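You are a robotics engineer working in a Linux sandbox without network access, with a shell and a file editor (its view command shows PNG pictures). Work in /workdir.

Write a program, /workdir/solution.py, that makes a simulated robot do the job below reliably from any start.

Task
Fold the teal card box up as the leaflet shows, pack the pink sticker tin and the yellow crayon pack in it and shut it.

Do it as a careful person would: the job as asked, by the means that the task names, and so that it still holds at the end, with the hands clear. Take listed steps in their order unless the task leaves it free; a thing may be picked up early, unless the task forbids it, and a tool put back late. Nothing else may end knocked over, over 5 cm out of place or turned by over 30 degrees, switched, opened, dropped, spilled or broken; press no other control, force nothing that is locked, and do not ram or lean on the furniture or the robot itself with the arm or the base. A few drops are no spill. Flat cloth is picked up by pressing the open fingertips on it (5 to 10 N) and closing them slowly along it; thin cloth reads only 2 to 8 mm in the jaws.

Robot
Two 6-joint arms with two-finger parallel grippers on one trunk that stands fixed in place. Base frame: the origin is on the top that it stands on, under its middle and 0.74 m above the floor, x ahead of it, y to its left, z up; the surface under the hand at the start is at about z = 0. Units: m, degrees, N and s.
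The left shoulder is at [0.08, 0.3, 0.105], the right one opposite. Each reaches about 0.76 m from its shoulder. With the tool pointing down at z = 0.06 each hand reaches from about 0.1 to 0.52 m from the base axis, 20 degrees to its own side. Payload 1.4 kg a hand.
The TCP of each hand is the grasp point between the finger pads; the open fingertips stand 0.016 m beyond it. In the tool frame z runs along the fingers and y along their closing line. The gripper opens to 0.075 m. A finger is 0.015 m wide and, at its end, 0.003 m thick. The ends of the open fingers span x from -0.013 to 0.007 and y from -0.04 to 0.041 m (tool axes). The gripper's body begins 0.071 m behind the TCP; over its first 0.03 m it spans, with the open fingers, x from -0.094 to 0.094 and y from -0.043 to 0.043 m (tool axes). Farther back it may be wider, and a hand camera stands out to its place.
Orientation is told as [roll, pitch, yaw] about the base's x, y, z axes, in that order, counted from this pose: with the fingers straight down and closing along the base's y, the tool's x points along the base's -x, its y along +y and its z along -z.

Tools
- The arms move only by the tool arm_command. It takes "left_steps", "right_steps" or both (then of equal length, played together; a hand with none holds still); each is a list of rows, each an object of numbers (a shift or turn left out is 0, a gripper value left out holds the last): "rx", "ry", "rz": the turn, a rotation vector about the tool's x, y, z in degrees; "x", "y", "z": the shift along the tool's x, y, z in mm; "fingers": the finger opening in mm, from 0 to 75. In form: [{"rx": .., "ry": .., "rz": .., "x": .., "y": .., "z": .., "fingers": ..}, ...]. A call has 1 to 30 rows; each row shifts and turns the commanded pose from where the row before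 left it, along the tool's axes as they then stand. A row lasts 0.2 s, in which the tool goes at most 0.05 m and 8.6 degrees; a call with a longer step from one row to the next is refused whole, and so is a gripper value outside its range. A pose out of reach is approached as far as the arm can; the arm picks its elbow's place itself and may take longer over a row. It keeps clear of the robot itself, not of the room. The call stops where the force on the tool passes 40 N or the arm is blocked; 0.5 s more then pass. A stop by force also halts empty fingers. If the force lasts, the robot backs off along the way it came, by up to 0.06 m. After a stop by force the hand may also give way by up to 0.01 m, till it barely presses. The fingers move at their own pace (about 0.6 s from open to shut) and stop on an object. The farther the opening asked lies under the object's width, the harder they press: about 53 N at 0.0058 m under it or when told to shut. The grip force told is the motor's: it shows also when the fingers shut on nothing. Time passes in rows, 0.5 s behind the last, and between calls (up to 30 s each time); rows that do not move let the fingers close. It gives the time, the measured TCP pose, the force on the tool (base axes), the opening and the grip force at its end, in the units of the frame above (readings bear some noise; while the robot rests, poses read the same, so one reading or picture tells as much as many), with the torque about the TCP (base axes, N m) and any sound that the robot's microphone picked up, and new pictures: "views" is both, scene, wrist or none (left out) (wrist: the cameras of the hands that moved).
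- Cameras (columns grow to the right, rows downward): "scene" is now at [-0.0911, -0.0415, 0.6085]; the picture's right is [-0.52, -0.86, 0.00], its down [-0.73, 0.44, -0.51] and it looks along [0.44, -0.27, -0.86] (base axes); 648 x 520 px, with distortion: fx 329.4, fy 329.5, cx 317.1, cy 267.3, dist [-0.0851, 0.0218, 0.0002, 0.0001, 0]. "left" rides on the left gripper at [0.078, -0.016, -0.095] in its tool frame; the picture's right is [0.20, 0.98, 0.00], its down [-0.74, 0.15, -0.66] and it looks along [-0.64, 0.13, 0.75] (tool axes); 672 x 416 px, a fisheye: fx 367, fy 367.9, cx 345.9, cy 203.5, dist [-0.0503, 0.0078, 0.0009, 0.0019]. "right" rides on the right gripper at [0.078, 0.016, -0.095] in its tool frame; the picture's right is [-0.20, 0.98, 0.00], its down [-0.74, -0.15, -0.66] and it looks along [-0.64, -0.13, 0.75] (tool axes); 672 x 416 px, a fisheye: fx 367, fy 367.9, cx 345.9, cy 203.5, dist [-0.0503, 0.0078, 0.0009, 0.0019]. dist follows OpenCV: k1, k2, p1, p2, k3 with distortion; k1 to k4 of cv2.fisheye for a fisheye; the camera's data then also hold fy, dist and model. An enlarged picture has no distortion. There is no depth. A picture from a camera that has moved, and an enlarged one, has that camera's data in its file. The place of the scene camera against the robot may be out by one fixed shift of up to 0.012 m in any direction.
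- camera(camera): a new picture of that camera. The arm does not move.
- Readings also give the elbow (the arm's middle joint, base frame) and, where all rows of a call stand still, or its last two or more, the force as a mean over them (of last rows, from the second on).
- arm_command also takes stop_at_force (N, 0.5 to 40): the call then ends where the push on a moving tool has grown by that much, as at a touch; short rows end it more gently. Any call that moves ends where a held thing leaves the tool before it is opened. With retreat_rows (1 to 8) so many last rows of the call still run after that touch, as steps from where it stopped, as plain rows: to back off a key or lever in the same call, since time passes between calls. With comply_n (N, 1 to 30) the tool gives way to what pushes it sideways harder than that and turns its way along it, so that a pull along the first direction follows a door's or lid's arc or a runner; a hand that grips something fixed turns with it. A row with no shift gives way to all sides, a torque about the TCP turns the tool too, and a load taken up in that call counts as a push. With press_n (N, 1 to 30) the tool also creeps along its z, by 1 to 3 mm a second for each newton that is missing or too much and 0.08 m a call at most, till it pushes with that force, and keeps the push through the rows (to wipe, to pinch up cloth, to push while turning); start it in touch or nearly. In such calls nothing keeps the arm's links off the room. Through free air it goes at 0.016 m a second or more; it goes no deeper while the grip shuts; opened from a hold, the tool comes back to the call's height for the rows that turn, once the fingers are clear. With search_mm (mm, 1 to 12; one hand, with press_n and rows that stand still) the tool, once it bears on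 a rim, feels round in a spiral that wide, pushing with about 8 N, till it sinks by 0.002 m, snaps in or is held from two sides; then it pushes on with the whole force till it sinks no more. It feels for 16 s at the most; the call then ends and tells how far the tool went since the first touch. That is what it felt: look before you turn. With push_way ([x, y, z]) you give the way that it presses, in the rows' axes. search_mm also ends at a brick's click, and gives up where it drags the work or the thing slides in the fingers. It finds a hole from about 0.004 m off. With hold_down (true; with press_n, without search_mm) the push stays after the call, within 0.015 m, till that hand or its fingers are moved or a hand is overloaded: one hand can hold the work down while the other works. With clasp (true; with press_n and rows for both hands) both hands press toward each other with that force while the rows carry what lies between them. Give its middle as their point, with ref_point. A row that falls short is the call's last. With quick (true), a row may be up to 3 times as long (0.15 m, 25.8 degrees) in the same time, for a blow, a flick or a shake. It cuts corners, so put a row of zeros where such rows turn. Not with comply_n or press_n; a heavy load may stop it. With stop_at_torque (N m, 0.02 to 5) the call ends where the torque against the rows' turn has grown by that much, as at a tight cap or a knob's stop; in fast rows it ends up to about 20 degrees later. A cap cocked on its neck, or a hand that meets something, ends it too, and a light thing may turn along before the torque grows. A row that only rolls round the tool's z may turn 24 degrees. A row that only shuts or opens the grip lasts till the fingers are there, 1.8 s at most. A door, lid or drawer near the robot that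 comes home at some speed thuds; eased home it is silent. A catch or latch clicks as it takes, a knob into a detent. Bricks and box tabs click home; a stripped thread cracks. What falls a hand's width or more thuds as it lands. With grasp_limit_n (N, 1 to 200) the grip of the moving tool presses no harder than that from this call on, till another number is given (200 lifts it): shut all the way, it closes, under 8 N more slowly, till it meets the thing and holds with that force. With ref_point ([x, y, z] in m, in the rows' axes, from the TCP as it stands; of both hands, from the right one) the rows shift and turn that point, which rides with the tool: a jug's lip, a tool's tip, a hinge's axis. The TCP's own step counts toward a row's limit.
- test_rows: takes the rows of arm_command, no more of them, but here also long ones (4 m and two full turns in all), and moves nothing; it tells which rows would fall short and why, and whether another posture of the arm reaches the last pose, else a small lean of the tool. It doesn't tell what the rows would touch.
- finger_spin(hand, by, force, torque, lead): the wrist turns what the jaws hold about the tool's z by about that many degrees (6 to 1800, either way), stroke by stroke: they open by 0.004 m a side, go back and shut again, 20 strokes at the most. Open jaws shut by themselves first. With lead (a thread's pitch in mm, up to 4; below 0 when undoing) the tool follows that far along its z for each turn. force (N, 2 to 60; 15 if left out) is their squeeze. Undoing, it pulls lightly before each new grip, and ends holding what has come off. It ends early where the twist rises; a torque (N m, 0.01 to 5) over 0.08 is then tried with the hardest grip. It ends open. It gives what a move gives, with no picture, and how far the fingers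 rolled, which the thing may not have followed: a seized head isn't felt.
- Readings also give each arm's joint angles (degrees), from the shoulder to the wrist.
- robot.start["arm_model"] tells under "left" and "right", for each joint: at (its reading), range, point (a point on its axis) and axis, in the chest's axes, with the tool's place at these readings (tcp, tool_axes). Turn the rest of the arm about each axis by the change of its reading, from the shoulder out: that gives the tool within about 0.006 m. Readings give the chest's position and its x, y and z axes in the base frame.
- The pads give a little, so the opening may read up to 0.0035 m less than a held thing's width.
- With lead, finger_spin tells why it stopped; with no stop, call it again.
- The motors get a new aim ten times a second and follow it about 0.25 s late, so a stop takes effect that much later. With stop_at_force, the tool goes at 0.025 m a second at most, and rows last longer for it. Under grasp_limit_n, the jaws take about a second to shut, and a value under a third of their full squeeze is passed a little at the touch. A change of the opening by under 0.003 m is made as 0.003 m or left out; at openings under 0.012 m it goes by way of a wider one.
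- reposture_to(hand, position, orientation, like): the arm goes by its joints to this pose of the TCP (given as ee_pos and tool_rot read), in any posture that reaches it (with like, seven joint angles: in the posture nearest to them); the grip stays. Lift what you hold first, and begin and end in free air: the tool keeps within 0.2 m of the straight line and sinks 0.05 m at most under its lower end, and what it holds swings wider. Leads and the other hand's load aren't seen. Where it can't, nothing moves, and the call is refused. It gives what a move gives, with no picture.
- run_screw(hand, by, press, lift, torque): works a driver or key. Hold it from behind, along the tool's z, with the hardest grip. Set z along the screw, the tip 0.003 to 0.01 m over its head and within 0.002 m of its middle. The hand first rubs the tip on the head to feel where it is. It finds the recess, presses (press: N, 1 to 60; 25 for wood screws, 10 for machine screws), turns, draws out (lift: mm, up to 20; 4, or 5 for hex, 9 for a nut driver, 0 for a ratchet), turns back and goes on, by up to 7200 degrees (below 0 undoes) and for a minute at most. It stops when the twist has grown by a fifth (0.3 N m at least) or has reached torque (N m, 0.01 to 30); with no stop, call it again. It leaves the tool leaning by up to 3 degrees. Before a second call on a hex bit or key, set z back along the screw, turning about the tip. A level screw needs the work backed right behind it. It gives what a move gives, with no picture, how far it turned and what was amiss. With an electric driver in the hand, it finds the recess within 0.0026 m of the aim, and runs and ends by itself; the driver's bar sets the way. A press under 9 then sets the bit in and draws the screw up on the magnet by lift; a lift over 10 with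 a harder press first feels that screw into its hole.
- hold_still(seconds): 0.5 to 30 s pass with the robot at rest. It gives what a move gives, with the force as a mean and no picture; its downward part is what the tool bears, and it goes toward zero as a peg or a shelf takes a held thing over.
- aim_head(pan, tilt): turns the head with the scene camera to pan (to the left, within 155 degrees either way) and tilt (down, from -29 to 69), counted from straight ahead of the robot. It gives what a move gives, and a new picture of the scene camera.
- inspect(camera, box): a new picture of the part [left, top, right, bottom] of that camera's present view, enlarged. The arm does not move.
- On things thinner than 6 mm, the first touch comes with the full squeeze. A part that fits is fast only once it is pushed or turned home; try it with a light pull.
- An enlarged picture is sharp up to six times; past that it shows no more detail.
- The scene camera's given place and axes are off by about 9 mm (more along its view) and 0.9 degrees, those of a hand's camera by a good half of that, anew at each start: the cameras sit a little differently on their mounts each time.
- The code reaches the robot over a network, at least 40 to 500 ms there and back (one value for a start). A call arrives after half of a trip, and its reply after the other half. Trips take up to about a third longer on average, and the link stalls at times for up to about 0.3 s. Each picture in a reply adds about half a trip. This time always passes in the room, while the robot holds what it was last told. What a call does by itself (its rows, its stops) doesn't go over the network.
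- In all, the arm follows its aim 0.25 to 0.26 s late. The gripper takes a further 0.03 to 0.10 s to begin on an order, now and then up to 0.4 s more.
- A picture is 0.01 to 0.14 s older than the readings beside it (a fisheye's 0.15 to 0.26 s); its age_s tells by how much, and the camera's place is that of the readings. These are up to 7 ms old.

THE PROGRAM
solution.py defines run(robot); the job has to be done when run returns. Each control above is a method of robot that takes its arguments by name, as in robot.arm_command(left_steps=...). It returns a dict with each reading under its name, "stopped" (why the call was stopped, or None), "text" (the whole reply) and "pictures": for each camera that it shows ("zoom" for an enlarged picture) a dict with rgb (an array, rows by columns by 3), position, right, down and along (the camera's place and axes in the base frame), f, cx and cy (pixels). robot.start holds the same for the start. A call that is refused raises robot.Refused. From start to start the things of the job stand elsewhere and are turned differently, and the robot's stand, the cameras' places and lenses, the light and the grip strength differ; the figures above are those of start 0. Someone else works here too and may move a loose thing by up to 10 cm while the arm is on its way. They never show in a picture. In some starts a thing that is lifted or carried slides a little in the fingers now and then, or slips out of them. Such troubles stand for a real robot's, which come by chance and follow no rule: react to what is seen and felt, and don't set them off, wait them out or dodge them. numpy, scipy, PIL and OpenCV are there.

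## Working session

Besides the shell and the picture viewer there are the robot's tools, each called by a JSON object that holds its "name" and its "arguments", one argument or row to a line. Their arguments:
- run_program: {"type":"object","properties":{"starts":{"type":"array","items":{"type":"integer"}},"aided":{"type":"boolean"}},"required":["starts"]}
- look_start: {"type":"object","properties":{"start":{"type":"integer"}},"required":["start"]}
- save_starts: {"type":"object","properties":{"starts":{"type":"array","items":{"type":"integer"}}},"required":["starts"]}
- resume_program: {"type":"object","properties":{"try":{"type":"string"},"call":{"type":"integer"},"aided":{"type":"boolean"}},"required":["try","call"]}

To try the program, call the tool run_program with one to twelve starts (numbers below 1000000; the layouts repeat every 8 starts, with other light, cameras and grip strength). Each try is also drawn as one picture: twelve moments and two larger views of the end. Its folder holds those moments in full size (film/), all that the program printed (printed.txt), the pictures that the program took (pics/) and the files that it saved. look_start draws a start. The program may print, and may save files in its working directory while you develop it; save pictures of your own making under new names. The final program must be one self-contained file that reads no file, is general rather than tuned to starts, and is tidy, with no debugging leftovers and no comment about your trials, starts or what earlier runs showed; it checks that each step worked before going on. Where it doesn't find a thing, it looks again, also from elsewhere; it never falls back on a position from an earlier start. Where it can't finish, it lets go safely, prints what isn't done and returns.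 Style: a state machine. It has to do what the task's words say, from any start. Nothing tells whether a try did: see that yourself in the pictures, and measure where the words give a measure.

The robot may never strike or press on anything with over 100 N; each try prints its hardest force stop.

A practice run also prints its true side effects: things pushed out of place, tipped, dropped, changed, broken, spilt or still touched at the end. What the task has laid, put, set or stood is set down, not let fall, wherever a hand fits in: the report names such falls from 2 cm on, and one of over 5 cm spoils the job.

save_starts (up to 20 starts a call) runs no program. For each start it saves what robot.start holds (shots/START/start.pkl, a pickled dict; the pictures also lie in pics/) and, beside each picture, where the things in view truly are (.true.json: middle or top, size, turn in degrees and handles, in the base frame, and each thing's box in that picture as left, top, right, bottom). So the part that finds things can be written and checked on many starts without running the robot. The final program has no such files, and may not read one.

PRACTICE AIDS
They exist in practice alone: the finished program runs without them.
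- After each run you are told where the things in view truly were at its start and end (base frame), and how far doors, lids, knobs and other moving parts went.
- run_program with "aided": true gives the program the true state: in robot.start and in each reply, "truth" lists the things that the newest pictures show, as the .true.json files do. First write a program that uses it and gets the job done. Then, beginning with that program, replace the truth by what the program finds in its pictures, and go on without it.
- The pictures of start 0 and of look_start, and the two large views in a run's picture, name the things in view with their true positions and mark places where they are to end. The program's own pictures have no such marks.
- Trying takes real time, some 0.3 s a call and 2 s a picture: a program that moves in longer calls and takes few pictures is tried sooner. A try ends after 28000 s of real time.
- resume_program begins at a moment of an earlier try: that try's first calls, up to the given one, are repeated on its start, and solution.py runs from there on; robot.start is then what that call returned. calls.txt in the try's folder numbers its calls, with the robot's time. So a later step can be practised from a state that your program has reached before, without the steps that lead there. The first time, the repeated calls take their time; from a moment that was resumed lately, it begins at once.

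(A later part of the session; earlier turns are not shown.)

```bash
cd /workdir; cat src/c_sight.py
```

```text
# ---------------------------------------------------------------- pictures

TEAL_LEVEL, BLUR, FACING = 0.15, 0.8, 9.0


def disc(size):
    return cv2.getStructuringElement(cv2.MORPH_ELLIPSE, (size, size))


class View:
    """A picture and its camera, whose pose has the picture's right, its down and the line of sight as axes."""

    def __init__(self, picture):
        self.pose = shift(*np.array(picture["position"]) * 1000)
        self.pose[:3, :3] = Rotation.from_matrix(np.c_[picture["right"], picture["down"], picture["along"]]).as_matrix()
        self.focal = np.array([picture["f"], picture.get("fy", picture["f"])])
        self.centre = np.array([picture["cx"], picture["cy"]])
        self.lens, self.fisheye = picture.get("dist", np.zeros(5)), picture.get("model") == "fisheye"
        self.colours = cv2.GaussianBlur(picture["rgb"].astype(np.float32), (0, 0), 0.8)
        self.size = np.array(self.colours.shape[1::-1])
        red, cool = self.colours[..., 0], self.colours[..., 1:].min(-1)
        self.teal = (cool - red) / (cool + red + 12)
        self.light = self.colours.mean(-1)
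        bright = np.percentile(self.light, 85)
        dark = (self.light < 0.42 * bright) & (self.teal < TEAL_LEVEL)
        self.dark = cv2.morphologyEx(dark.astype(np.uint8), cv2.MORPH_OPEN, disc(7)) > 0
        self.blind, self.leaflet = self.dark.copy(), np.zeros_like(self.dark)

    def hide(self, centres, radii):
        """Disregard what lies behind these balls."""
        mask = self.blind.astype(np.uint8)
        for centre, radius in zip(centres, radii):
            way = centre - self.pose[:3, 3]
            if unit(way) @ self.pose[:3, 2] > 0.2 and np.linalg.norm(way) > 1.3 * radius:
                aside = unit(cross(way, self.pose[:3, 0]))
                turns = np.linspace(0, 2 * np.pi, 12)[:, None]
                ring = centre + radius * (aside * np.cos(turns) + cross(unit(way), aside) * np.sin(turns))
                cv2.fillPoly(mask, [self.pixels(ring).astype(np.int32)], 1)
        self.blind = mask > 0

    def covered(self, points):
        """The mask of the hull of those points that lie before the camera."""
        points, mask = points[unit(points - self.pose[:3, 3]) @ self.pose[:3, 2] > 0.2], np.zeros(self.blind.shape, np.uint8)
        return (cv2.fillPoly(mask, [cv2.convexHull(self.pixels(points).astype(np.int32))], 1) if len(points) else mask) > 0

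    def evidence(self, mask, unknown=False):
        """A function of points: 1 where the mask holds, -1 where it doesn't, 0 where that can't be seen."""
        layer = cv2.GaussianBlur(np.where(mask, 1, np.where(self.blind, 0, -1)).astype(np.float32) * ~np.asarray(unknown), (0, 0), 1.5)
        return lambda points: self.sample(layer, self.pixels(points))

    def pixels(self, points, pose=None):
        x, y, z = np.moveaxis(carry(inverse(self.pose if pose is None else pose), points), -1, 0)
        radius, k = np.hypot(x, y) + 1e-9, self.lens
        angle = np.minimum(np.arctan2(radius, z), 1.4 if self.fisheye else 1.15)
        r = angle if self.fisheye else np.tan(angle)
        r = r * np.polyval([k[3], k[2], k[1], k[0], 1] if self.fisheye else [k[4], k[1], k[0], 1], r * r)
        return np.stack([x, y], -1) * (r / radius)[..., None] * self.focal + self.centre

    def rays(self, pixels):
        """Directions in the base frame."""
        flat = (np.asarray(pixels, float) - self.centre) / self.focal
        angles = np.linspace(0, 1.4 if self.fisheye else 1.15, 500)
        table = self.pixels(np.c_[np.sin(angles), 0 * angles, np.cos(angles)], np.eye(4))[:, 0]
        angle = np.interp(np.linalg.norm(flat, axis=-1), (table - self.centre[0]) / self.focal[0], angles)[..., None]
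        return np.concatenate([unit(flat) * np.sin(angle), np.cos(angle)], -1) @ self.pose[:3, :3].T

    def on_level(self, pixels, height=0.0):
        rays = self.rays(pixels)
        return self.pose[:3, 3] + rays * ((height - self.pose[2, 3]) / np.minimum(rays[..., 2:], -1e-3))

    def shows(self, pixels, margin=2):
        return ((pixels >= margin) & (pixels <= self.size - 1 - margin)).all(-1)

    def sample(self, layer, pixels, outside=False):
        column, row = np.moveaxis(np.clip(np.rint(pixels), 0, self.size - 1).astype(int), -1, 0)
        return np.where(self.shows(pixels), layer[row, column], outside)

    def border(self, score, level):
        """Points where the score falls through the level, and the directions in which it does; none beside the robot."""
        slope = np.stack([cv2.Sobel(cv2.GaussianBlur(score, (0, 0), 1.0), cv2.CV_32F, *order) for order in ((1, 0), (0, 1))], -1)
        points = []
        for step in (1, 0), (0, 1):
            here, there = score[:-1, :-1] - level, score[step[1]:, step[0]:][:self.size[1] - 1, :self.size[0] - 1] - level
            row, column = np.nonzero((here * there < 0) & (np.abs(slope[:-1, :-1, step[1]]) >= np.abs(slope[:-1, :-1, step[0]])))
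            points.append(np.c_[column, row] + np.outer(here[row, column] / (here - there)[row, column], step))
        points = np.vstack(points)
        column, row = np.rint(points).astype(int).T
        outward = -unit(slope[row, column])
        kept = ~self.beside_dark(points, outward)
        return points[kept], outward[kept]

    def beside_dark(self, pixels, outward):
        return self.sample(self.dark, pixels + 3 * outward, True) & self.sample(self.dark, pixels + 12 * outward, True)

    def card_border(self):
        points, outward = self.border(self.teal, TEAL_LEVEL)
        points = points + BLUR * outward
        return points, cKDTree(np.c_[points, FACING * outward])

    def nearest(self, pixels, outward):
        """For each point of a foreseen rim, the nearest point of the card's border that faces the same way, and how far off."""
        points, tree = self.card_border
        if not len(points):
            return pixels, np.full(len(pixels), 99.0)
        found = points[tree.query(np.c_[pixels, FACING * outward])[1]]
        distance = np.linalg.norm(found - pixels, axis=-1)
        return found, distance


# ---------------------------------------------------------------- the box in a picture

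def along_outline(outline, spacing):
    """Points along an outline and the outward normals there."""
    points, normals = [], []
    for a, b in zip(outline, np.roll(outline, -1, 0)):
        count, normal = int(np.linalg.norm(b - a) / spacing), unit(np.array([b[1] - a[1], a[0] - b[0]]))
        points += [a + (b - a) * (i + 0.5) / count for i in range(count)]
        normals += [normal * np.sign(cv2.contourArea(outline.astype(np.float32), True))] * count
    return np.array(points), np.array(normals)


def half_planes(outline):
    hull = ConvexHull(outline).equations
    return np.vstack([hull, np.tile(hull[0], (8 - len(hull), 1))])


NAMES = list(PANELS)
RIMS = [along_outline(OUTLINE[name], 4.5) for name in NAMES]
RIM_PANEL = np.repeat(np.arange(len(NAMES)), [len(points) for points, _ in RIMS])
RIM_POINT, RIM_NORMAL = (np.vstack(part) for part in zip(*RIMS))
SLOTS = [(way * x, -74.6, CARD) for x in range(34, 68, 4) for way in (1, -1)]
HALF_PLANES = np.array([half_planes(OUTLINE[name]) for name in NAMES])


def panel_frames(box):
    return np.array(list(box.frames().values()))


def on_panels(frames, panels, local):
    return np.einsum("nij,nj->ni", frames[panels, :3, :3], local) + frames[panels, :3, 3]


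def first_hit(frames, eye, points, own):
    """How far behind each point its line of sight first meets a panel other than its own."""
    local_eye = np.einsum("pji,pj->pi", frames[:, :3, :3], eye - frames[:, :3, 3])
    way = (points - eye) @ frames[:, :3, :3]
    part = (np.sign(local_eye[:, 2:]) * CARD / 2 - local_eye[:, 2:]) / (way[..., 2] + 1e-9)
    met = local_eye[:, None, :2] + part[..., None] * way[..., :2]
    inside = ((met @ HALF_PLANES[..., :2].swapaxes(1, 2) + HALF_PLANES[:, None, :, 2]).max(-1) < 0) & (part > 0)
    inside[own, np.arange(len(points))] = False
    return (np.where(inside, part, np.inf).min(0) - 1) * np.linalg.norm(points - eye, axis=-1)


def is_cut():
    """Which rim points lie on a cut edge, not on a crease."""
    frames = panel_frames(Box(np.eye(4)))
    beyond = on_panels(frames, RIM_PANEL, np.c_[RIM_POINT + 1.6 * RIM_NORMAL, np.zeros(len(RIM_POINT))])
    return np.isinf(first_hit(frames, 1e5 * UP, beyond, RIM_PANEL))


RIM_IS_CUT = is_cut()


class Rim:
    """The points of the box's rim at which this view should pass from teal to something else.

    A cut edge shows the card's pale core, so it gives two such lines where there is card behind it.
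    """

    def __init__(self, view, box, pose=None, among=NAMES):
        pose = view.pose if pose is None else pose
        frames, eye = panel_frames(box), pose[:3, 3]
        chosen = np.isin(RIM_PANEL, [NAMES.index(name) for name in among])
        panels, normals = RIM_PANEL[chosen], RIM_NORMAL[chosen]
        face = np.sign(dot(eye - frames[:, :3, 3], frames[:, :3, 2]))[panels]
        local = np.c_[RIM_POINT[chosen], face * CARD / 2]
        points = on_panels(frames, panels, local)
        out = on_panels(frames, panels, local + np.c_[normals, 0 * face]) - points
        sight, grain = unit(eye - points), np.linalg.norm(eye - points, axis=-1) / view.focal[0]
        along = cross(out, frames[panels, :3, 2])
        across = unit(cross(sight, along))
        across *= np.sign(dot(across, out))[:, None]
        core = np.maximum(-CARD * face * dot(across, frames[panels, :3, 2]), 0)
        deeper, inside, beyond = (first_hit(frames, eye, points + across * aside[:, None], panels)
                                  for aside in (-6 * grain, -2 * grain, core + 2.5 * grain))
        core_shows = RIM_IS_CUT[chosen] & (core > 1.6 * grain) & (beyond > 2.5) & (inside > -1.5)
        near = (core_shows | np.isinf(beyond)) & (inside > -1.5) & ((dot(across, out) > 0.13) | (np.isfinite(inside) & np.isfinite(deeper)))
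        far = core_shows & np.isfinite(beyond)
        pixels = view.pixels(points, pose)
        tangent = view.pixels(points + along, pose) - pixels
        outward = unit(tangent[:, ::-1] * [1, -1])
        outward *= np.sign(dot(outward, view.pixels(points + across, pose) - pixels))[:, None]
        long_enough = np.linalg.norm(tangent, axis=-1) * grain > 0.25
        near, far = near & long_enough, far & long_enough
        panels, local, outward = np.r_[panels[near], panels[far]], np.r_[local[near], local[far] * [1, 1, -1]], np.r_[outward[near], -outward[far]]
        pixels = view.pixels(on_panels(frames, panels, local), pose)
        slots = view.pixels(carry(box.place, SLOTS), pose)
        on_slot = np.linalg.norm(pixels[:, None] - slots, axis=-1).min(1) * grain.mean() < 5
        on_drawing = view.sample(view.leaflet, pixels) & (view.sample(view.teal, pixels + 4 * outward) > TEAL_LEVEL)
        kept = view.shows(pixels, 5) & ~(view.sample(view.blind, pixels - 4 * outward) | view.beside_dark(pixels, outward) | on_slot | on_drawing)
        self.panels, self.local, self.pixels, self.outward = panels[kept], local[kept], pixels[kept], outward[kept]
        self.found, self.distance = view.nearest(self.pixels, self.outward)

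    def share(self, names=NAMES, within=2.5):
        """How many of these panels' points are in view, and which share of them is borne out."""
        mine = np.isin(self.panels, [NAMES.index(name) for name in names])
        return mine.sum(), (self.distance[mine] < within).sum() / max(mine.sum(), 1)


def least_squares(errors, values, spreads, rounds=3):
    """Values that make errors(values) small, with the given spreads about zero; and their covariance."""
    prior = np.diag(1 / np.asarray(spreads, float) ** 2)
    for _ in range(rounds):
        now = errors(values)
        slopes = np.stack([errors(values + 0.01 * step) - now for step in np.eye(len(values))], 1) / 0.01
        weighted = slopes.T / (1 + (now / 1.5) ** 2)
        covariance = np.linalg.inv(weighted @ slopes + prior)
        values = values - covariance @ (weighted @ now + prior @ values)
    return values, covariance


def align(view, model, spreads, reaches, among=NAMES):
    """Fit the values of model(values) -> (box, camera pose) to the picture, looking ever less far for each rim point."""
    values = np.zeros(len(spreads))
    for reach in reaches:
        rim = Rim(view, *model(values), among)
        near = rim.distance < reach

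        def errors(trial):
            box, pose = model(trial)
            pixels = view.pixels(on_panels(panel_frames(box), rim.panels[near], rim.local[near]), pose)
            return dot(pixels - rim.found[near], rim.outward[near]) / max(0.25 * reach, 1.0)

        values, covariance = least_squares(errors, values, spreads, 2)
    return values, covariance, Rim(view, *model(values))


# ---------------------------------------------------------------- finding things

def best_place(evidence, points, weights, middle, reach, step):
    """The place within reach of middle (x, y, yaw) at which the weighted points agree best with the evidence,
    and that agreement, from -1 to 1."""
    middle, reach, step = (np.array(values, float) for values in (middle, reach, step))
    for _ in range(4):
        xs, ys, yaws = (m + s * np.arange(-(r // s), r // s + 1) for m, r, s in zip(middle, reach, step))
        grid = np.array([(x, y, 0) for x in xs for y in ys])
        scores = np.array([evidence(carry(spin("z", yaw), points) + grid[:, None]) @ weights for yaw in yaws])
        turn, spot = np.unravel_index(scores.argmax(), scores.shape)
        middle, reach, step = np.r_[grid[spot, :2], yaws[turn]], np.minimum(reach, 1.3 * step), step / 2.5
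    return planar(*middle), scores.max() / np.abs(weights).sum()


NEAR, FAR = (24, 16, 11, 8, 6, 4, 3), (60, 45, 30, 20, 14, 10, 7, 5, 4, 3)


class Fit:
    """The box and the camera's pose, fitted to a picture. Each spread tells how far a value may stray; 0 holds it."""

    def __init__(self, view, box, place=0, camera=(0, 0), folds=None, reaches=NEAR):
        folds = folds or {}
        spreads = np.r_[place, place, 0.4 * place, np.repeat(camera, 3), list(folds.values())]

        def model(free):
            values = np.zeros(len(spreads))
            values[spreads > 0] = free
            angles = {name: box.folds[name] + change for name, change in zip(folds, values[9:])}
            return box.changed(box.place @ planar(*values[:3]), angles), view.pose @ twist(values[3:9])

        free, covariance, self.rim = align(view, model, spreads[spreads > 0], reaches)
        self.box, self.pose = model(free)
        self.doubts = dict(zip(folds, np.sqrt(np.diag(covariance))[len(free) - len(folds):]))
        self.count, self.share = self.rim.share()

    def merit(self):
        return self.count * (self.share - 0.4)


def place_box(view, box, reach, step=(15, 15, 6)):
    """The box at the place near its own where most of its card falls on teal."""
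    inset = np.vstack([on_panels(panel_frames(box.changed(HOME)), RIM_PANEL, np.c_[RIM_POINT - depth * RIM_NORMAL, 0 * RIM_PANEL])
                       [RIM_IS_CUT][start::8] for start, depth in ((0, 5), (4, 22))])
    evidence = view.evidence(cv2.morphologyEx((view.teal > 0.2).astype(np.uint8), cv2.MORPH_CLOSE, disc(5)) > 0)
    return box.changed(best_place(evidence, inset, np.ones(len(inset)), unplanar(box.place), reach, step)[0])


def find_blank(view):
    """The flat blank, wherever it lies, and the camera's pose that goes with it."""
    return max((Fit(view, place_box(view, Box(planar(220, 0, yaw)), (150, 330, 24)), 30, (1.0, 12)) for yaw in range(0, 360, 45)),
               key=Fit.merit)


def family(name):
    """A panel and those that hang on it."""
    return [name] + [member for child in NAMES if PANELS[child][0] == name for member in family(child)]


def bent(name, angle):
    """Creases' angles that turn a panel so far; the narrow wall top takes its part of the inner wall's turn."""
    if name != "inner wall":
        return {name: angle}
    top = np.interp(angle, [0, 30, 107, 180], [0, 3, 35, 90])
    return {"wall top": top, name: angle - top}


def scan_fold(view, box, name, inertia):
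    """The box with this crease at the angle that the picture bears out best; inertia: the cost of a degree's change."""
    def merit(trial):
        rim = Rim(view, trial, among=family(name))
        mine = rim.panels == NAMES.index(name)
        fitting = np.clip(1.6 - rim.distance / 3, 0, 1) - 0.45
        unforeseen = abs(sum(trial.folds.values()) - sum(box.folds.values()))
        return fitting[mine].sum() + np.maximum(fitting[~mine], 0).sum() * 0.7 - inertia * unforeseen

    angles = np.arange(-66 if name.endswith("ear") else -6, 184 if name == "inner wall" else 122, 2.5)
    return max([box] + [box.changed(folds=bent(name, angle)) for angle in angles], key=merit)


CREASES = [name for name in NAMES if name != "base"]


def raised(box):
    return [name for name in CREASES if abs(box.folds[name]) > 4]


def follow(view, box, moved, loose, place=0, camera=(0, 0), reaches=NEAR):
    """Fit the box to a picture; the moved creases are sought anew, and so are the loose ones that don't agree with it."""
    fit = Fit(view, box, place, camera, reaches=reaches)
    given, doubted = view.pose, set(moved)
    for _ in range(2):
        box, view.pose = fit.box, fit.pose
        for name in loose:
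            count, share = Rim(view, box, among=[name]).share(within=3.5)
            if name != "wall top" and (name in moved or count > 5 and share < 0.6):
                box = scan_fold(view, box, name, 0.03 if name in doubted else 0.07)
                doubted |= set(bent(name, 0))
        moved, spreads = (), dict.fromkeys(raised(box), 2.0) | dict.fromkeys(doubted, 8.0)
        fit = Fit(view, box, place, camera, {name: spreads[name] for name in loose if name in spreads}, (7, 5, 4, 3))
    view.pose = given
    return fit


SHEET = shift(0, -96, 0) @ spin("x", -26)
SHEET_CORNERS = carry(SHEET, [(u, 0, w) for u in (-215, 215) for w in (0, 300)])
SHEET_RIM = carry(SHEET, [(u, 0, w) for u in range(-180, 181, 30) for w in (10, 130, 260)])
DRAWINGS = [(u, w) for u in (-147, -50, 48, 151) for w in (142, 230)] + [(u + aside, 52) for u in (-100, 101) for aside in (-22, 22)]
MARGINS = ([(u, w) for u in (-200, -98, 0, 100, 202) for w in (120, 185, 280)] + [(u, 52) for u in (-185, -25, 0, 35, 170)]
           + [(u, w) for u in (-147, -50, 48, 151) for w in (98, 187)])
LOW_DRAWINGS = ([(-151, 59), (-111, 91), (-48, 67), (-49, 45), (-86, 17), (-150, 43)], [(64, 16), (138, 16), (138, 84), (64, 84)])


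def find_leaflet(view, box):
    """The leaflet's place, by its drawings, or None."""
    evidence = view.evidence(view.teal > table_tint(view, box) + 0.13, view.covered(np.vstack(list(box.corners().values()))))
    spots = [(u, w + up) for u, w in DRAWINGS for up in (-12, 12)] + MARGINS
    weights = np.repeat([1.0, -0.7], [2 * len(DRAWINGS), len(MARGINS)])
    place, score = best_place(evidence, carry(SHEET, np.insert(spots, 1, 0, 1)), weights, (480, 0, -90), (200, 450, 60), (18, 18, 6))
    if score < 0.4:
        return None
    rim, outward = map(np.vstack, zip(*(along_outline(np.array(drawing, float), 8) for drawing in LOW_DRAWINGS)))
    spots, weights = np.vstack([spots, rim - 3 * outward, rim + 3 * outward]), np.r_[weights, np.repeat([0.5, -0.5], len(rim))]
    return best_place(evidence, carry(SHEET, np.insert(spots, 1, 0, 1)), weights, unplanar(place), (18, 18, 6), (3, 3, 1))[0]


def table_tint(view, box):
    """The teal score of the table top beside the box."""
    pixels = view.pixels(carry(box.place, [(u, v, 0) for u in (-165, 165) for v in range(-200, 340, 10)]))
    tints = view.sample(view.teal, pixels)[~view.sample(view.blind, pixels, True)]
    return np.percentile(tints, 35) if len(tints) else -0.08


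TABLE = np.array([360.0, 645.0])


def find_table(views, box, leaflet):
    """The table's middle, with x pointing to the wall behind the leaflet; it is warmer in colour than walls and floor."""
    tint, span = table_tint(views[0], box), np.arange(-1600, 1600, 8)
    cells = np.stack(np.meshgrid(span, span, [0], indexing="ij"), -1)[:, :, 0]
    seen = sum(view.evidence(np.abs(cv2.GaussianBlur(view.teal, (0, 0), 1.5) - tint) < 0.028,
                             view.blind | view.covered(carry(leaflet, SHEET_CORNERS)) | (view.teal > 0.1))(cells) for view in views)
    rim, outward = along_outline(np.array(mirrored([TABLE * [1, -1], TABLE])), 40)
    aside = np.array([-60, -20, 20, 60])
    spots = np.insert((rim + aside[:, None, None] * outward).reshape(-1, 2), 2, 0, 1)
    return best_place(lambda points: seen[tuple(np.moveaxis(np.searchsorted(span[:-1], points[..., :2] - 4), -1, 0))], spots,
                      np.repeat(-np.sign(aside), len(rim)), (300, 0, unplanar(leaflet)[2] + 90), (240, 540, 32), (30, 30, 4))[0]


ITEMS = {"pink sticker tin": np.array([85.0, 54.0, 17.0]), "yellow crayon pack": np.array([100.0, 50.0, 16.0])}
CLEARLY = 3.0


def find_item(view, name, floor=0.0):
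    """The place of the item, by its colour and outline, and by how many mm the outline misses; None if it is not in view."""
    red, green, blue = np.moveaxis(view.colours / (view.colours.sum(-1, keepdims=True) + 30), -1, 0)
    if name.startswith("pink"):
        own, coloured_from = (red + blue - 2 * green > 0.05) & (red > green), 12.0
    else:
        own, coloured_from = (red + green - 2 * blue > 0.24) & (red > green - 0.02), 0.0
    size, found = ITEMS[name], []
    top = along_outline(np.array(mirrored([(size[0] / 2, -size[1] / 2), size[:2] / 2])), 2)[0]
    body = np.vstack([np.c_[top, np.full(len(top), floor + z)] for z in (coloured_from, size[2])])
    ways = np.array([(np.cos(turn), np.sin(turn)) for turn in np.radians(np.arange(0, 360, 10))]).T
    own = cv2.morphologyEx(cv2.morphologyEx(own.astype(np.uint8), cv2.MORPH_CLOSE, disc(5)), cv2.MORPH_OPEN, disc(5))
    for blob in cv2.findContours(own, cv2.RETR_EXTERNAL, cv2.CHAIN_APPROX_NONE)[0]:
        outline = view.on_level(blob[:, 0], floor + size[2])
        (x, y), (length, width), yaw = cv2.minAreaRect(outline[:, :2].astype(np.float32))
        if not 0.12 < length * width / (size[0] * size[1]) < 2.2 or math.hypot(x, y) > 780 or x < -80:
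            continue
        guess, outermost = planar(x, y, yaw + 90 * (width > length)), blob[(blob[:, 0] @ ways).argmax(0), 0]
        cut = view.beside_dark(outermost, ways.T) | view.sample(view.blind & ~view.dark, outermost + 4 * ways.T, True)

        def errors(values):
            beyond = (view.pixels(carry(guess @ planar(*values), body)) @ ways).max(0) - dot(outermost, ways.T) - 0.5
            return np.where(cut, np.minimum(beyond, 0), beyond)

        values = least_squares(errors, np.zeros(3), [20, 20, 15], 8)[0]
        grain = np.linalg.norm(outline[0] - view.pose[:3, 3]) / view.focal[0]
        miss = (np.percentile(np.abs(errors(values)), 80) - 0.5) * grain + 60 * max(cut.mean() - 0.3, 0)
        found.append((guess @ planar(*values), miss))
    return min(found, key=lambda fit: fit[1], default=None)


# ---------------------------------------------------------------- the eyes

FINGERTIPS = np.array([[5.0, -39.0, TIP], [5.0, 39.0, TIP]])


def find_fingertips(views, mount):
    """Pixels of the open fingers' tips: whatever passes behind them, they stay dark in all of the views."""
    light, tips = np.max([view.colours[..., 1] / np.percentile(view.light, 85) for view in views], 0), []
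    for column, row in views[0].pixels(FINGERTIPS, mount).astype(int):
        patch = cv2.resize(light[row - 45:row + 60, column - 45:column + 45], None, fx=4, fy=4, interpolation=cv2.INTER_CUBIC)
        level = np.percentile(patch[-80:], 12) * 0.5 + np.percentile(patch[:80], 3) * 0.5
        _, labels, sizes, _ = cv2.connectedComponentsWithStats((patch < level).astype(np.uint8))
        rows, columns = np.nonzero(labels == 1 + sizes[1:, cv2.CC_STAT_AREA].argmax())
        tips.append((np.array([columns[rows < rows.min() + 12].mean(), rows.min()]) - 1.5) / 4 + [column - 45, row - 45])
    return np.array(tips)


class Eyes:
    """The three cameras, and what has been found out about their mounts and about the arms' readings."""

    def __init__(self, rig):
        self.rig, self.whole, self.head_error, self.leaflet = rig, None, HOME, None
        self.mounts, self.offsets = {}, {hand: np.zeros(6) for hand in HANDS}

    def hide_arms(self, view, own=None):
        for arm in self.rig.arms.values():
            first = HAND_COUNT if arm is own else 0
            view.hide(balls(arm.hand, arm.joints()[None], arm.gap())[0, first:], BALL_RADII[first:] + 3)
        if self.leaflet is not None:
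            view.leaflet = view.covered(carry(self.leaflet, SHEET_RIM))
        return view

    def from_head(self, picture):
        view = View(picture)
        view.pose = view.pose @ self.head_error
        return self.hide_arms(view)

    def scene(self, pan=None, tilt=62):
        """The head's whole view; with a pan, after turning it."""
        reply = self.rig.ask("camera", camera="scene") if pan is None else self.rig.ask("aim_head", pan=pan, tilt=tilt)
        self.whole = self.from_head(reply["pictures"]["scene"])
        return self.whole

    def close_up(self, points):
        """The head's view of these points, enlarged."""
        pixels = self.whole.pixels(points)
        low, high = np.clip(pixels.min(0) - 16, 0, self.whole.size - 60), np.clip(pixels.max(0) + 16, 60, self.whole.size)
        return self.from_head(self.rig.ask("inspect", camera="scene", box=[int(v) for v in (*low, *high)])["pictures"]["zoom"])

    def wrist(self, arm):
        """The hand's view, once it has come to rest."""
        view = View(arm.stay(2, views="wrist")["pictures"][arm.hand])
        view.pose = arm.pose() @ self.mounts.setdefault(arm.hand, inverse(arm.reading()) @ view.pose)
        return self.hide_arms(view, arm)

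    def set_mount(self, hand, views):
        """Find the hand's camera against its own open fingertips."""
        mount, tips = self.mounts[hand], find_fingertips(views, self.mounts[hand])

        def errors(values):
            return 2 * (views[0].pixels(FINGERTIPS, mount @ twist(values)) - tips).ravel()

        values = least_squares(errors, np.zeros(6), [0.4, 0.4, 0.4, 6, 6, 6], 8)[0]
        P("mount", hand, values[3:], errors(values))
        if np.abs(errors(values)).max() > 4 or np.abs(values).max() > 18:
            raise Hitch("the fingertips are not seen")
        self.mounts[hand] = mount @ twist(values)

    def solve(self, shots):
        """Find the joints' offsets from (hand, read joints, camera pose by the head's reckoning); gives the frame that
        puts that reckoning right."""
        def errors(values):
            offsets = dict(zip(HANDS, values[3:].reshape(2, 6)))
            return np.concatenate([untwist(inverse(pose_at(hand, joints + offsets[hand])) @ planar(*values[:3]) @ pose
                                           @ inverse(self.mounts[hand])) / [0.6, 0.6, 0.6, 2, 2, 2] for hand, joints, pose in shots])

        values = np.zeros(15)
        for softness in 12, 4, 1:
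            values = least_squares(lambda trial: errors(trial) / softness, values, [15, 15, 1.5] + [2.0] * 12)[0]
        self.offsets = dict(zip(HANDS, values[3:].reshape(2, 6)))
        self.forget()
        self.debug = ("solve", values, "rms", np.sqrt((errors(values).reshape(-1, 6) ** 2).mean(0)) * [0.6, 0.6, 0.6, 2, 2, 2])
        return planar(*values[:3])

    def forget(self):
        """Go back to the offsets that hold best everywhere."""
        for hand in HANDS:
            self.rig.offsets[hand][:] = self.offsets[hand]

    def register(self, arm, box, loose, needed):
        """Set the arm's offsets to those that hold just here, by how its camera sees the box; gives the box as seen."""
        view = self.wrist(arm)
        fit = Fit(view, box, camera=(0.8, 6), folds={name: 1.5 for name in raised(box) if name in loose}, reaches=FAR[1:])
        if fit.count >= 30 and fit.share < 0.75:
            closer = follow(view, box, (), loose, camera=(0.8, 6), reaches=FAR[1:])
            P("   closer", fit.count, round(fit.share, 2), closer.count, round(closer.share, 2))
            fit = closer if closer.share > 0.85 and closer.merit() > fit.merit() + 15 else fit
        true = fit.pose @ inverse(self.mounts[arm.hand])
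        error = true[:3, 3] - arm.pose()[:3, 3]
        if fit.count < 70 or fit.share < 0.8 or np.linalg.norm(error) > 8: P("   register", arm.hand, fit.count, round(fit.share, 2), error)
        if fit.count < 30 and not needed:
            return box
        if fit.count < 30 or fit.share < 0.62 or np.linalg.norm(error) > 22:
            raise Hitch("the box is not where it was seen")
        arm.offsets += joints_for(arm.hand, true) - arm.joints()
        return fit.box
```

```bash
cd /workdir; cat src/d_plan.py dev/truth.py dev/v.py
```

```text
# ---------------------------------------------------------------- choosing how to do a stroke

GOOD_ENOUGH, WORKABLE = 6.0, -12.0
FLIPS = (1, -1)
BEHIND_TIPS = [i for i in range(HAND_COUNT) if i >= FINGER_COUNT or i % len(FINGER_BALLS) > 1]


def worth(clearance):
    return np.interp(clearance, [-100, 0, 6, 20], [-500, -40, 8, 20])


def holds_at(spots, height=CARD, yaws=range(0, 360, 30)):
    """Ways to press shut fingertips on the spots (x, y, cost)."""
    slants = ((14, 0, 0), (0, 0, 1.5), (27, 0, 2.5), (14, 16, 2), (14, -16, 2))
    return [(cost + extra, fingertip(shift(x, y, height) @ spin("z", yaw) @ spin("x", lean) @ spin("y", -tilt), 1))
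            for x, y, cost in spots for yaw in yaws for tilt, lean, extra in slants]


def grips_on(box, walls, places=(-40, 0, 40)):
    """Ways to take one of these standing walls between the pads, from above."""
    frames = box.changed(HOME).frames()
    return [(abs(x) * 0.04 + abs(tilt) * 0.15, fingertip(frames[wall] @ shift(x, 32, 0) @ spin("x", -90) @ spin("y", tilt), flip))
            for wall in walls for x in places for tilt in (-25, -12, 0, 12, 25) for flip in FLIPS]


class Hold:
    """A way for the second hand to help. gap: its opening; touched: panels it may meet; span: which of the
    working hand's key poses it is there for; moves: shifts of its pose that it goes through."""
    gap, touched, span, moves = 0.0, (), slice(None), np.array([HOME])

    def __init__(self, options):
        self.costs, self.poses = map(np.array, zip(*options))

    def weed(self, blocks, working):
        """Drop the options that are in the way of the box or of the working hand, wherever the box lies."""
        holding = hand_balls(self.poses, self.gap, 0)
        clear = (Room(blocks, None).distance(holding) - BALL_RADII[:HAND_COUNT]).min(1)
        apart = np.linalg.norm(holding[:, FINGER_COUNT:, None] - working, axis=-1).min((1, 2))
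        kept = np.argsort(self.costs - worth(clear) - 0.1 * np.minimum(apart, 130))[:260]
        self.costs, self.poses = self.costs[kept], self.poses[kept]


class Press(Hold):
    """Hold the box with shut fingertips pressed on its flat parts."""

    def __init__(self, spots, force=18):
        super().__init__(holds_at(spots))
        self.force = force

    def take(self, job, arm, pose):
        arm.travel(shift(z=30) @ pose, job.room(), 0)
        if not self.touched:
            job.register(arm, needed=False)
        arm.move([shift(z=25) @ pose, shift(z=5) @ pose])
        arm.stay(7, press_n=self.force, hold_down=True)
        show(arm, "hold")
        if (arm.pose() - pose)[2, 3] < -11:
            raise Hitch("the holding hand has missed the box")

    def leave(self, arm):
        arm.rise(25, step=8)


class Clamp(Hold):
    """Hold the box by a side wall, upright, so that the front wall comes to a stop against it."""
    gap, touched = 30.0, ("right side", "left side")

    def __init__(self, box):
        super().__init__(grips_on(box.changed(folds=dict.fromkeys(self.touched, 92)), self.touched, (-45, -20, 0, 20, 45)))

    def take(self, job, arm, pose):
        arm.travel(pose @ shift(z=-45), job.room(), 40)
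        job.register(arm)
        arm.move([pose @ shift(z=-40), shift(z=2) @ pose])
        arm.stay(3, 0, grasp_limit_n=200)
        if arm.gap() > 8:
            raise Hitch("the side is not between the pads")
        arm.stay(5, press_n=12, hold_down=True)
        show(arm, "hold")

    def leave(self, arm):
        arm.stay(2, self.gap)
        arm.back_off(50)


class Seat(Hold):
    """Press on the top of the double front wall, which drives its tabs into their slots."""
    touched, span = ("front wall", "wall top", "inner wall"), slice(-1, None)

    def __init__(self):
        super().__init__(holds_at([(x, -76, abs(x) * 0.01) for x in (-75, -50, 50, 75)], 83, (60, 90, 120, 240, 270, 300)))

    def take(self, job, arm, pose):
        arm.travel(pose, job.room(), 0)
        arm.move([shift(z=-15) @ pose])

    @staticmethod
    def push(arm, force):
        arm.stay(9, press_n=force, hold_down=True)
        show(arm, "pressed")

    def leave(self, arm):
        arm.rise(30, step=8)


class Brace(Press):
    """Hold the box by pressing on the top of its front wall, leaning out of the lid's way."""
    touched, span, force = Seat.touched, slice(5), 12

    def __init__(self):
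        Hold.__init__(self, [(abs(x) * 0.04 + abs(tilt) * 0.1 + lean * 0.1 + abs(turn) * 0.05,
                              fingertip(shift(x, -79, 62) @ spin("x", lean) @ spin("y", tilt) @ spin("z", turn), flip))
                             for x in (-40, 0, 40) for lean in (10, 16, 22) for tilt in (-14, 0, 14) for turn in (-45, -22, 0, 22, 45)
                             for flip in FLIPS])


class Poke(Hold):
    """Push against the box's front with shut fingertips, through these points."""
    touched, span = tuple(PANELS), slice(5, None)

    def __init__(self, points):
        super().__init__([(abs(lean - 58) * 0.1 + abs(aside) * 0.08 + abs(roll) * 0.05,
                           fingertip(shift(*points[0]) @ spin("z", aside) @ spin("x", lean) @ spin("z", roll), flip))
                          for lean in (36, 47, 58, 69) for aside in (-36, -18, 0, 18, 36) for roll in (-30, 0, 30) for flip in FLIPS])
        self.moves = np.array([shift(*point - points[0]) for point in points])

    def leave(self, arm):
        arm.back_off(30)


class Stroke:
    """Work on the box by one hand, while the other may help. Poses are in the box's frame.

    ways: (cost, key poses, settings); gap: the fingers' opening; touched: panels that the working hand may meet;
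    holds: what the other hand does, in turn; folds: the creases' angles at the stroke's far end; swept: for each
    key pose, the moving panels that only the fingertips may meet.
    """

    def __init__(self, box, ways, gap, touched, holds=(), folds=None, swept=()):
        self.box, self.gap, self.touched, self.holds, self.folds = box, gap, touched, holds, folds
        self.swept = [Room(blocks, None) for blocks in swept]
        clear = self.clear_of_swept(hand_balls(np.array([way[1] for way in ways]), gap, 0), BEHIND_TIPS)
        ways = sorted(((cost + max(6 - room, 0), *way) for (cost, *way), room in zip(ways, clear) if room > -4), key=lambda way: way[0])
        self.costs, self.poses = np.array([way[0] for way in ways]), np.array([way[1] for way in ways])
        self.settings = [way[2] for way in ways]
        for hold in holds:
            working = hand_balls(self.poses[:2], gap, 0)[:, :, FINGER_COUNT:-3].mean(0).reshape(-1, 3)
            hold.weed(self.in_the_way(hold, box.changed(HOME)), working)

    def clear_of_swept(self, centres, chosen):
        """Least distance of the chosen balls from the moving panels; centres: by way, key pose and ball."""
        return np.min([np.full(len(centres), np.inf)] + [(room.distance(centres[:, i, chosen]) - BALL_RADII[chosen]).min(1)
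                                                         for i, room in enumerate(self.swept)], 0)

    def in_the_way(self, hold, box):
        return (box.blocks(hold.touched) + box.changed(folds=self.folds).blocks(set(PANELS) - set(self.touched) | set(hold.touched))
                + [(box.place @ frame, half) for room in self.swept[hold.span] for frame, half in room.blocks])

    def key_poses(self, place):
        return place @ self.poses

    @staticmethod
    def ranked(room, hand, poses, costs, gap, most):
        """Clearances, indices and joint angles of the reachable ones among the pose lists, the best first."""
        joints = joints_for(hand, poses)
        chosen = np.flatnonzero(room.joint_room(hand, joints).min(1) > 0.5)[:most]
        if not len(chosen):
            return [], [], []
        clear = room.clearance(hand, joints[chosen].reshape(-1, 6), gap, True).reshape(len(chosen), -1).min(1)
        order = np.argsort(costs[chosen] - worth(clear))
        return clear[order], chosen[order], joints[chosen[order]]

    def best(self, place, around, least=-np.inf):
        """(score, working hand, settings, the other hand's poses) with the box at that place; no hand if none beats least."""
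        box, best = self.box.changed(place), (least, None, None, None)
        room = around.including(box.blocks(self.touched))
        for hand in HANDS:
            helps = None
            for clear, index, joints in list(zip(*self.ranked(room, hand, self.key_poses(place), self.costs, self.gap, 100)))[:24]:
                cost, poses = self.costs[index], []
                if worth(clear) - cost <= best[0]:
                    break
                if helps is None:
                    helps = [self.helps(hold, OTHER[hand], box, around) for hold in self.holds]
                if None in helps:
                    break
                working = room.covers(hand, joints, self.gap).astype(np.float32)
                clear = min(clear, self.clear_of_swept(carry(inverse(place), working[None, :, 0]), IS_LINK)[0])
                for hold, (clears, chosen, covers) in zip(self.holds, helps):
                    clears, costs = np.minimum(clears, clear), cost + hold.costs[chosen]
                    for cover in working[hold.span][::-1]:
                        hopeful = worth(clears) - costs > best[0]
                        if hopeful.any():
                            clears[hopeful] = np.minimum(clears[hopeful], arms_apart(covers[hopeful], cover))
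                    pick = (worth(clears) - costs).argmax()
                    clear, cost, poses = clears[pick], costs[pick], poses + [place @ hold.poses[chosen[pick]]]
                if worth(clear) - cost > best[0]:
                    best = (worth(clear) - cost, hand, self.settings[index], poses)
        return best

    def helps(self, hold, hand, box, around):
        """Clearances, indices and covers of the hold's options that this hand can reach, or None."""
        room = around.including(self.in_the_way(hold, box))
        clear, chosen, joints = self.ranked(room, hand, box.place @ hold.moves @ hold.poses[:, None], hold.costs, hold.gap, 130)
        return (clear, chosen, room.covers(hand, joints[:, 0], hold.gap).astype(np.float32)) if len(chosen) else None

np.set_printoptions(precision=1,suppress=True,linewidth=170)
import pickle, time, traceback
OFF={'left':np.array([1.52,0.82,0.05,2.93,0.81,1.5]),'right':np.array([0.27,0.7,-0.1,0.26,-1.92,-1.97])}
TXT=open('out.txt','w')
def P(*a): print(*a,file=TXT,flush=True)
GAUGE=[np.eye(4)]; TRUTH={}; LAST={}; SNAPS=[]; LOOKS=[]
FRESH=set()
def note(r):
    if r.get('pictures'): FRESH.clear(); FRESH.update(t['name'] for t in r.get('truth') or [])
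    for t in r.get('truth') or []: TRUTH[t['name']]=t
    for k,v in r.items():
        if 'sound' in k or 'hear' in k or 'micro' in k: P('SOUND',k,v)
_ask=Rig.ask
def ask(s,c,**k):
    r=_ask(s,c,**k); note(r)
    if r.get('stopped') and 'left the tool' not in r['stopped']:
        P('STOPPED call',s.calls+1,r['stopped'],{a:v for a,v in r.items() if any(w in a for w in('joint','ft_force','ee_pos'))})
    if r.get('pictures'): SNAPS.append((r['pictures'],{a:v for a,v in s.reply.items() if a not in('pictures','truth','text','arm_model')}|dict(call=s.calls+1),dict(TRUTH)))
    return r
Rig.ask=ask
def true_box():
    t=TRUTH['teal card box']; x,y=np.array(t['centre'][:2])*1000; yaw=t['yaw']
    for n in('lid','back wall'):
        u=TRUTH.get('teal card box '+n)
        if u and 'axis' in u and abs(TRUTH.get('teal card box back wall',{}).get('now',0))<3:
            d=np.array(u['centre'][:2])*1000-[x,y]; y2=math.degrees(math.atan2(-d[0],d[1]))
            if abs(y2-yaw)<0.8: yaw=y2; break
    return Box(planar(x,y,yaw),{n:TRUTH['teal card box '+n]['now'] for n in PANELS if 'teal card box '+n in TRUTH})
def true_things():
    t=TRUTH.get('card box leaflet',dict(centre=[0.515,-0.027,0.133],yaw=-98)); L=planar(t['centre'][0]*1000,t['centre'][1]*1000,t['yaw'])
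    out=[(L@shift(0,-96,0)@spin('x',-22)@shift(0,60,143),np.array([210,60,143.]))]
    for n in('pink sticker tin','yellow crayon pack'):
        if n in TRUTH:
            t=TRUTH[n]; out.append((shift(*np.array(t['centre'])*1000)@spin('z',t['yaw']),np.array(t['size'])*500))
    return out
def show(arm,tag='',frame=None):
    if 'teal card box' not in TRUTH or QUIET[0]: return
    h=arm.hand; r=arm.rig.reply; b=TRUTH['teal card box']; F=inverse(GAUGE[0]@true_box().place if frame is None else frame); N=arm.pose(); A=arm.aim()
    P('  ',tag,h[0],'tip',carry(F@N,[0,0,TIP]),'lag',F[:3,:3]@(carry(N,[0,0,TIP])-carry(A,[0,0,TIP])),'F',F[:3,:3]@r[h+'_ft_force'],'gap %.1f'%arm.gap(),'box',*[int(1000*c) for c in b['centre'][:2]],'%.0f'%b['yaw'],b['tilt'],
        ' '.join('%s=%.0f'%(''.join(w[0] for w in n[14:].split()),t['now']) for n,t in TRUTH.items() if 'now' in t and abs(t['now'])>1.5 and (tag=='SET' or abs(t['now']-LAST.get(n,0))>1.5)))
    if tag=='SET': LAST.update({n:t['now'] for n,t in TRUTH.items() if 'now' in t})
def zoom(rig,pt,w=70):
    c=rig.ask('camera',camera='scene')['pictures']['scene']; d=np.array(pt)/1000-c['position']
    a,e=(d@c['right'])/(d@c['along']),(d@c['down'])/(d@c['along']); k=c['dist']; r2=a*a+e*e; q=1+k[0]*r2+k[1]*r2*r2
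    u=np.clip(c['cx']+c['f']*a*q,w,648-w); v=np.clip(c['cy']+c['f']*e*q,w*.8,520-w*.8)
    rig.ask('inspect',camera='scene',box=[int(u-w),int(v-w*.8),int(u+w),int(v+w*.8)])
def compare(box,tag=''):
    if 'teal card box' not in TRUTH: return
    t=true_box(); GAUGE[0]=box.place@inverse(t.place); ab=lambda n:''.join(w[0] for w in n.split())
    P('  ',tag,'at',unplanar(t.place).round(0),'err',unplanar(box.place)-unplanar(t.place),' '.join('%s%+.0f'%(ab(n),box.folds[n]-t.folds[n]) for n in CREASES if 'teal card box '+n in FRESH and abs(box.folds[n]-t.folds[n])>2.5),'|',
      ' '.join('%s=%.0f'%(ab(n),t.folds[n]) for n in CREASES if abs(t.folds[n]-LAST.get('teal card box '+n,0))>2.5),'| STATE',CALLS[0])
    LAST.update({n:t['now'] for n,t in TRUTH.items() if 'now' in t})
_ask2=Rig.ask
def ask2(s,c,**k):
    r=_ask2(s,c,**k); s.calls+=1; CALLS[0]=s.calls; return r
Rig.ask=ask2; Rig.calls=0
STATE=None; CALLS=[0]; QUIET=[0]
def state(b,tag=''):
    d=dict(head=b.eyes.head_error,mounts=b.eyes.mounts,offsets=b.eyes.offsets,box=(b.box.place,b.box.folds),leaflet=b.leaflet,table=b.table,items=b.items,packed=b.packed,loose=b.loose,calls=b.rig.calls)
    pickle.dump(d,open('state_%d.pkl'%b.rig.calls,'wb'))
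_look=Bench.look
def look(b,*a,**k): _look(b,*a,**k); state(b)
Bench.look=look
def begin(robot):
    rig=Rig(robot); b=Job(rig); note(robot.start)
    if STATE:
        import base64; d=pickle.loads(base64.b64decode(STATE)); e=b.eyes; e.head_error,e.mounts,e.offsets=d['head'],d['mounts'],d['offsets']; e.forget()
        b.box=Box(*d['box']); b.leaflet,b.table,b.items=d['leaflet'],d['table'] if 'table' in d else planar(310,-60,1),d['items']; e.leaflet=b.leaflet; b.loose=d.get('loose',CREASES); b.packed=d.get('packed',{}); rig.calls=d.get('calls',100); e.scene(); compare(b.box)
    else:
        b.survey(); compare(b.box); b.calibrate(); P(*b.eyes.debug); compare(b.box)
        t=TRUTH.get('card box leaflet'); P('leaflet',unplanar(b.leaflet),t and (t['centre'],t['yaw']),'table',unplanar(b.table))
        for n in ITEMS:
            r=find_item(b.eyes.whole,n); t=TRUTH.get(n); P(n,r and (unplanar(r[0]),r[1]),t and (t['centre'],t['yaw']))
            if r: b.items[n]=r[0]
        state(b)
    return b
def run(robot):
    try: main(begin(robot))
    except Exception: P(traceback.format_exc())
    pickle.dump(SNAPS,open('snaps.pkl','wb')); pickle.dump([(c,[(g.place,g.folds) for g in gs],m,l,p) for c,gs,m,l,p in LOOKS],open('looks.pkl','wb'))
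SLOW=[0,None]
_play=Arm.play
def play(s,poses,gaps=None,**k):
    n=SLOW[0]
    if not n or len(poses)<=n or 'press_n' in k or SLOW[1]: return _play(s,poses,gaps,**k)
    for i in range(0,len(poses),n):
        _play(s,poses[i:i+n],gaps if np.ndim(gaps)==0 else gaps[i:i+n],**k); show(s,'  .%d'%i)
Arm.play=play
_travel=Arm.travel
def travel(s,*a,**k):
    SLOW[1]='travel'
    try: _travel(s,*a,**k)
    finally: SLOW[1]=None
Arm.travel=travel
def fine(b,tag):
    r=b.rig.reply
    P(tag,' '.join('%s=%.1f'%(''.join(w[0] for w in n[14:].split()),t['now']) for n,t in TRUTH.items() if 'now' in t and abs(t['now'])>1.5),'FL',r['left_ft_force'],'FR',r['right_ft_force'],'gap %.1f %.1f'%(r['left_finger_gap']*1e3,r['right_finger_gap']*1e3),[l for l in r['text'].split('\n') if 'ound' in l or 'click' in l])

def machine(b,st,stop=None):
    n=0
    while st and st.__name__!=stop:
        try: st=st()
        except Hitch as h:
            P('HITCH',st.__name__,h); n+=1
            if n>4 or st.__name__=='roll_inner_wall': b.let_go(); b.look(); return
            b.let_go(); b.look()
import sys,os,pickle,time; sys.path.insert(0,'/workdir'); os.chdir('/tmp')
from solution import *
import solution
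from PIL import Image
def snaps(run):
    out=[]
    for pics,r,T in pickle.load(open('/workdir/runs/%s/snaps.pkl'%run,'rb')):
        for c,p in pics.items(): out.append((c,p,r,T))
    return out
def tbox(T):
    TRUTH.clear(); TRUTH.update(T); return true_box()
class FakeRig: pass
def reading(r,h):
    pose=shift(*np.array(r[h+'_ee_pos'])*1000); pose[:3,:3]=Rotation.from_euler('xyz',r[h+'_tool_rot'],degrees=True).as_matrix()@DOWN[:3,:3]; return pose
def draw(view,rim,name=None):
    im=view.colours.clip(0,255).astype(np.uint8).copy()
    for p in view.card_border[0]: im[int(round(p[1])),int(round(p[0]))]=(255,255,0)
    for p,d in zip(rim.pixels,rim.distance): cv2.circle(im,tuple(int(round(v)) for v in p),1,(0,255,0) if d<2.5 else (255,0,0),-1)
    if name: Image.fromarray(im).save(name)
    return im
def sheet(ims,cols,name='/tmp/m0.png',scale=1):
    h=max(i.shape[0] for i in ims); w=max(i.shape[1] for i in ims); S=np.zeros((h*((len(ims)+cols-1)//cols),w*cols,3),np.uint8)
    for k,i in enumerate(ims): S[k//cols*h:k//cols*h+i.shape[0],k%cols*w:k%cols*w+i.shape[1]]=i
    Image.fromarray(cv2.resize(S,None,fx=scale,fy=scale,interpolation=cv2.INTER_AREA)).save(name)
def plot(x,y,w=200,h=150):
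    im=np.full((h,w,3),255,np.uint8); cv2.rectangle(im,(0,0),(w-1,h-1),(0,0,0)); x0,x1=min(x),max(x); m=np.median(y); y0,y1=m-2.5,m+2.5
    X=lambda a:int(10+(a-x0)/(x1-x0+1e-9)*(w-20)); Y=lambda b:int(h-10-(b-y0)/(y1-y0)*(h-20))
    cv2.line(im,(X(0),0),(X(0),h),(200,200,200))
    for a,b in zip(x,y): cv2.circle(im,(X(a),Y(b)),2,(200,0,0),-1)
    cv2.putText(im,'x %.1f..%.1f y %.1f+-2.5'%(x0,x1,m),(3,12),0,.38,(0,0,200)); return im
def fake(run,n):
    """Bench with the state n of a run, and a rig that replays readings"""
    class R:
        class Refused(Exception): pass
    S=snaps(run); R.start=S[0][2]; rig=Rig(R); b=Bench(rig)
    d=pickle.load(open('/workdir/runs/%s/state_%d.pkl'%(run,n),'rb')); e=b.eyes; e.head_error,e.mounts,e.offsets=d['head'],d['mounts'],d['offsets']; e.forget()
    b.box=Box(*d['box']); b.leaflet,b.table,b.items=d['leaflet'],d['table'] if 'table' in d else planar(310,-60,1),d['items']; e.leaflet=b.leaflet
    return b,S
def view_of(b,snap):
    c,p,r,T=snap; b.rig.reply=r; e=b.eyes
    if c in HANDS:
        v=View(p); arm=b.rig.arms[c]; v.pose=arm.pose()@e.mounts[c]; return e.hide_arms(v,arm)
    return e.from_head(p)
def why(b,st,place=None):
    place=b.box.place if place is None else place
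    sc,h,se,holds=st.best(place,b.around,-200)
    i=next(i for i,s in enumerate(st.settings) if s is se); box=st.box.changed(place)
    room=b.around.including(box.blocks(st.touched)); J=joints_for(h,st.key_poses(place)[i])
    print('score %.1f'%sc,h,se if np.ndim(se[0])<1 else '','cost %.1f'%st.costs[i],'clear',room.clearance(h,J,st.gap,True),'jroom',room.joint_room(h,J))
    W=room.covers(h,J,st.gap).astype(np.float32)
    print('  swept links',st.clear_of_swept(carry(inverse(place),W[None,:,0]),IS_LINK))
    for hold,p in zip(st.holds,holds):
        r2=b.around.including(st.in_the_way(hold,box)); j=joints_for(OTHER[h],p); k=np.abs(place@hold.poses-p).max((1,2)).argmin()
        print('  hold cost %.1f'%hold.costs[k],'clear',r2.clearance(OTHER[h],j,hold.gap,True),'apart',arms_apart(W[hold.span],r2.covers(OTHER[h],j,hold.gap)[0]))
    return J
```

```bash
cd /workdir; df -h . | tail -1; du -sh runs; free -m | head -2; cat dev/oo.sh dev/l.sh; grep -h -o "look [0-9]* [01]\.[0-9]*" runs/06[0-7]*/out.txt | awk '{print int($3*20)/20}' | sort | uniq -c; grep -h "look [0-9]* 0\.[4-7]" runs/06[0-7]*/out.txt | cut -c1-200; ls runs/071_start6 runs/071_start6/pics | head -40
```

```text
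/dev/vda        252G  3.7G   78G   5% /
2.2G	runs
               total        used        free      shared  buff/cache   available
Mem:            3984         255        3815          13          74        3729
#!/bin/bash
# oo.sh RUNNUM [width] [extra regex to drop] : short logs of a batch
cd /workdir; for d in runs/$1_start*; do echo "== $d"; grep -v -E "^   (${3:-hold|gripped|back|round|pinch|roll|over|error|landed|hooked}|  \.)|^(mount|solve|leaflet|pink|yellow)|^    |^  File|^Traceback" $d/out.txt | sed -E 's/array|np.float64//g; s/ at \[/ [/; s/\| STATE/S/; s/ err \[[^]]*\]//; s/ +/ /g; s/\[ /[/g; s/\. / /g; s/\.\]/]/g; s/ call [0-9]+//; s/stopped in row/row/; s/the force on the tool passed its limit at//; s/\(the readings.*//' | cut -c1-${2:-150}; done
#!/bin/bash
# l.sh RUN [width]: the whole log, compact
cd /workdir; cat runs/$1_start*/out.txt | grep -v "^    [a-z~^]" | sed -E 's/array|np.float64//g; s/ +/ /g; s/\[ /[/g' | cut -c1-${2:-170}
      1 0
      1 0.05
      1 0.15
      1 0.2
      1 0.25
      1 0.75
     36 0.9
    187 0.95
      5 1
   look 422 0.78 at [259. 138.  21.] err [ 8.9 -5.7 -2.1] rs-95 rfe+72 rbe+61 bw+61 l+38 | ls=86 lfe=-10 lbe=-23 | STATE 140
runs/071_start6:
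calls.txt
film
film.png
looks.pkl
out.txt
pics
printed.txt
snaps.pkl
solution.py
state_793.pkl
state_800.pkl

runs/071_start6/pics:
829_scene.json
829_scene.png
830_scene.json
830_scene.png
853_scene.json
853_scene.png
854_zoom.json
854_zoom.png
861_zoom.json
861_zoom.png
868_zoom.json
868_zoom.png
```

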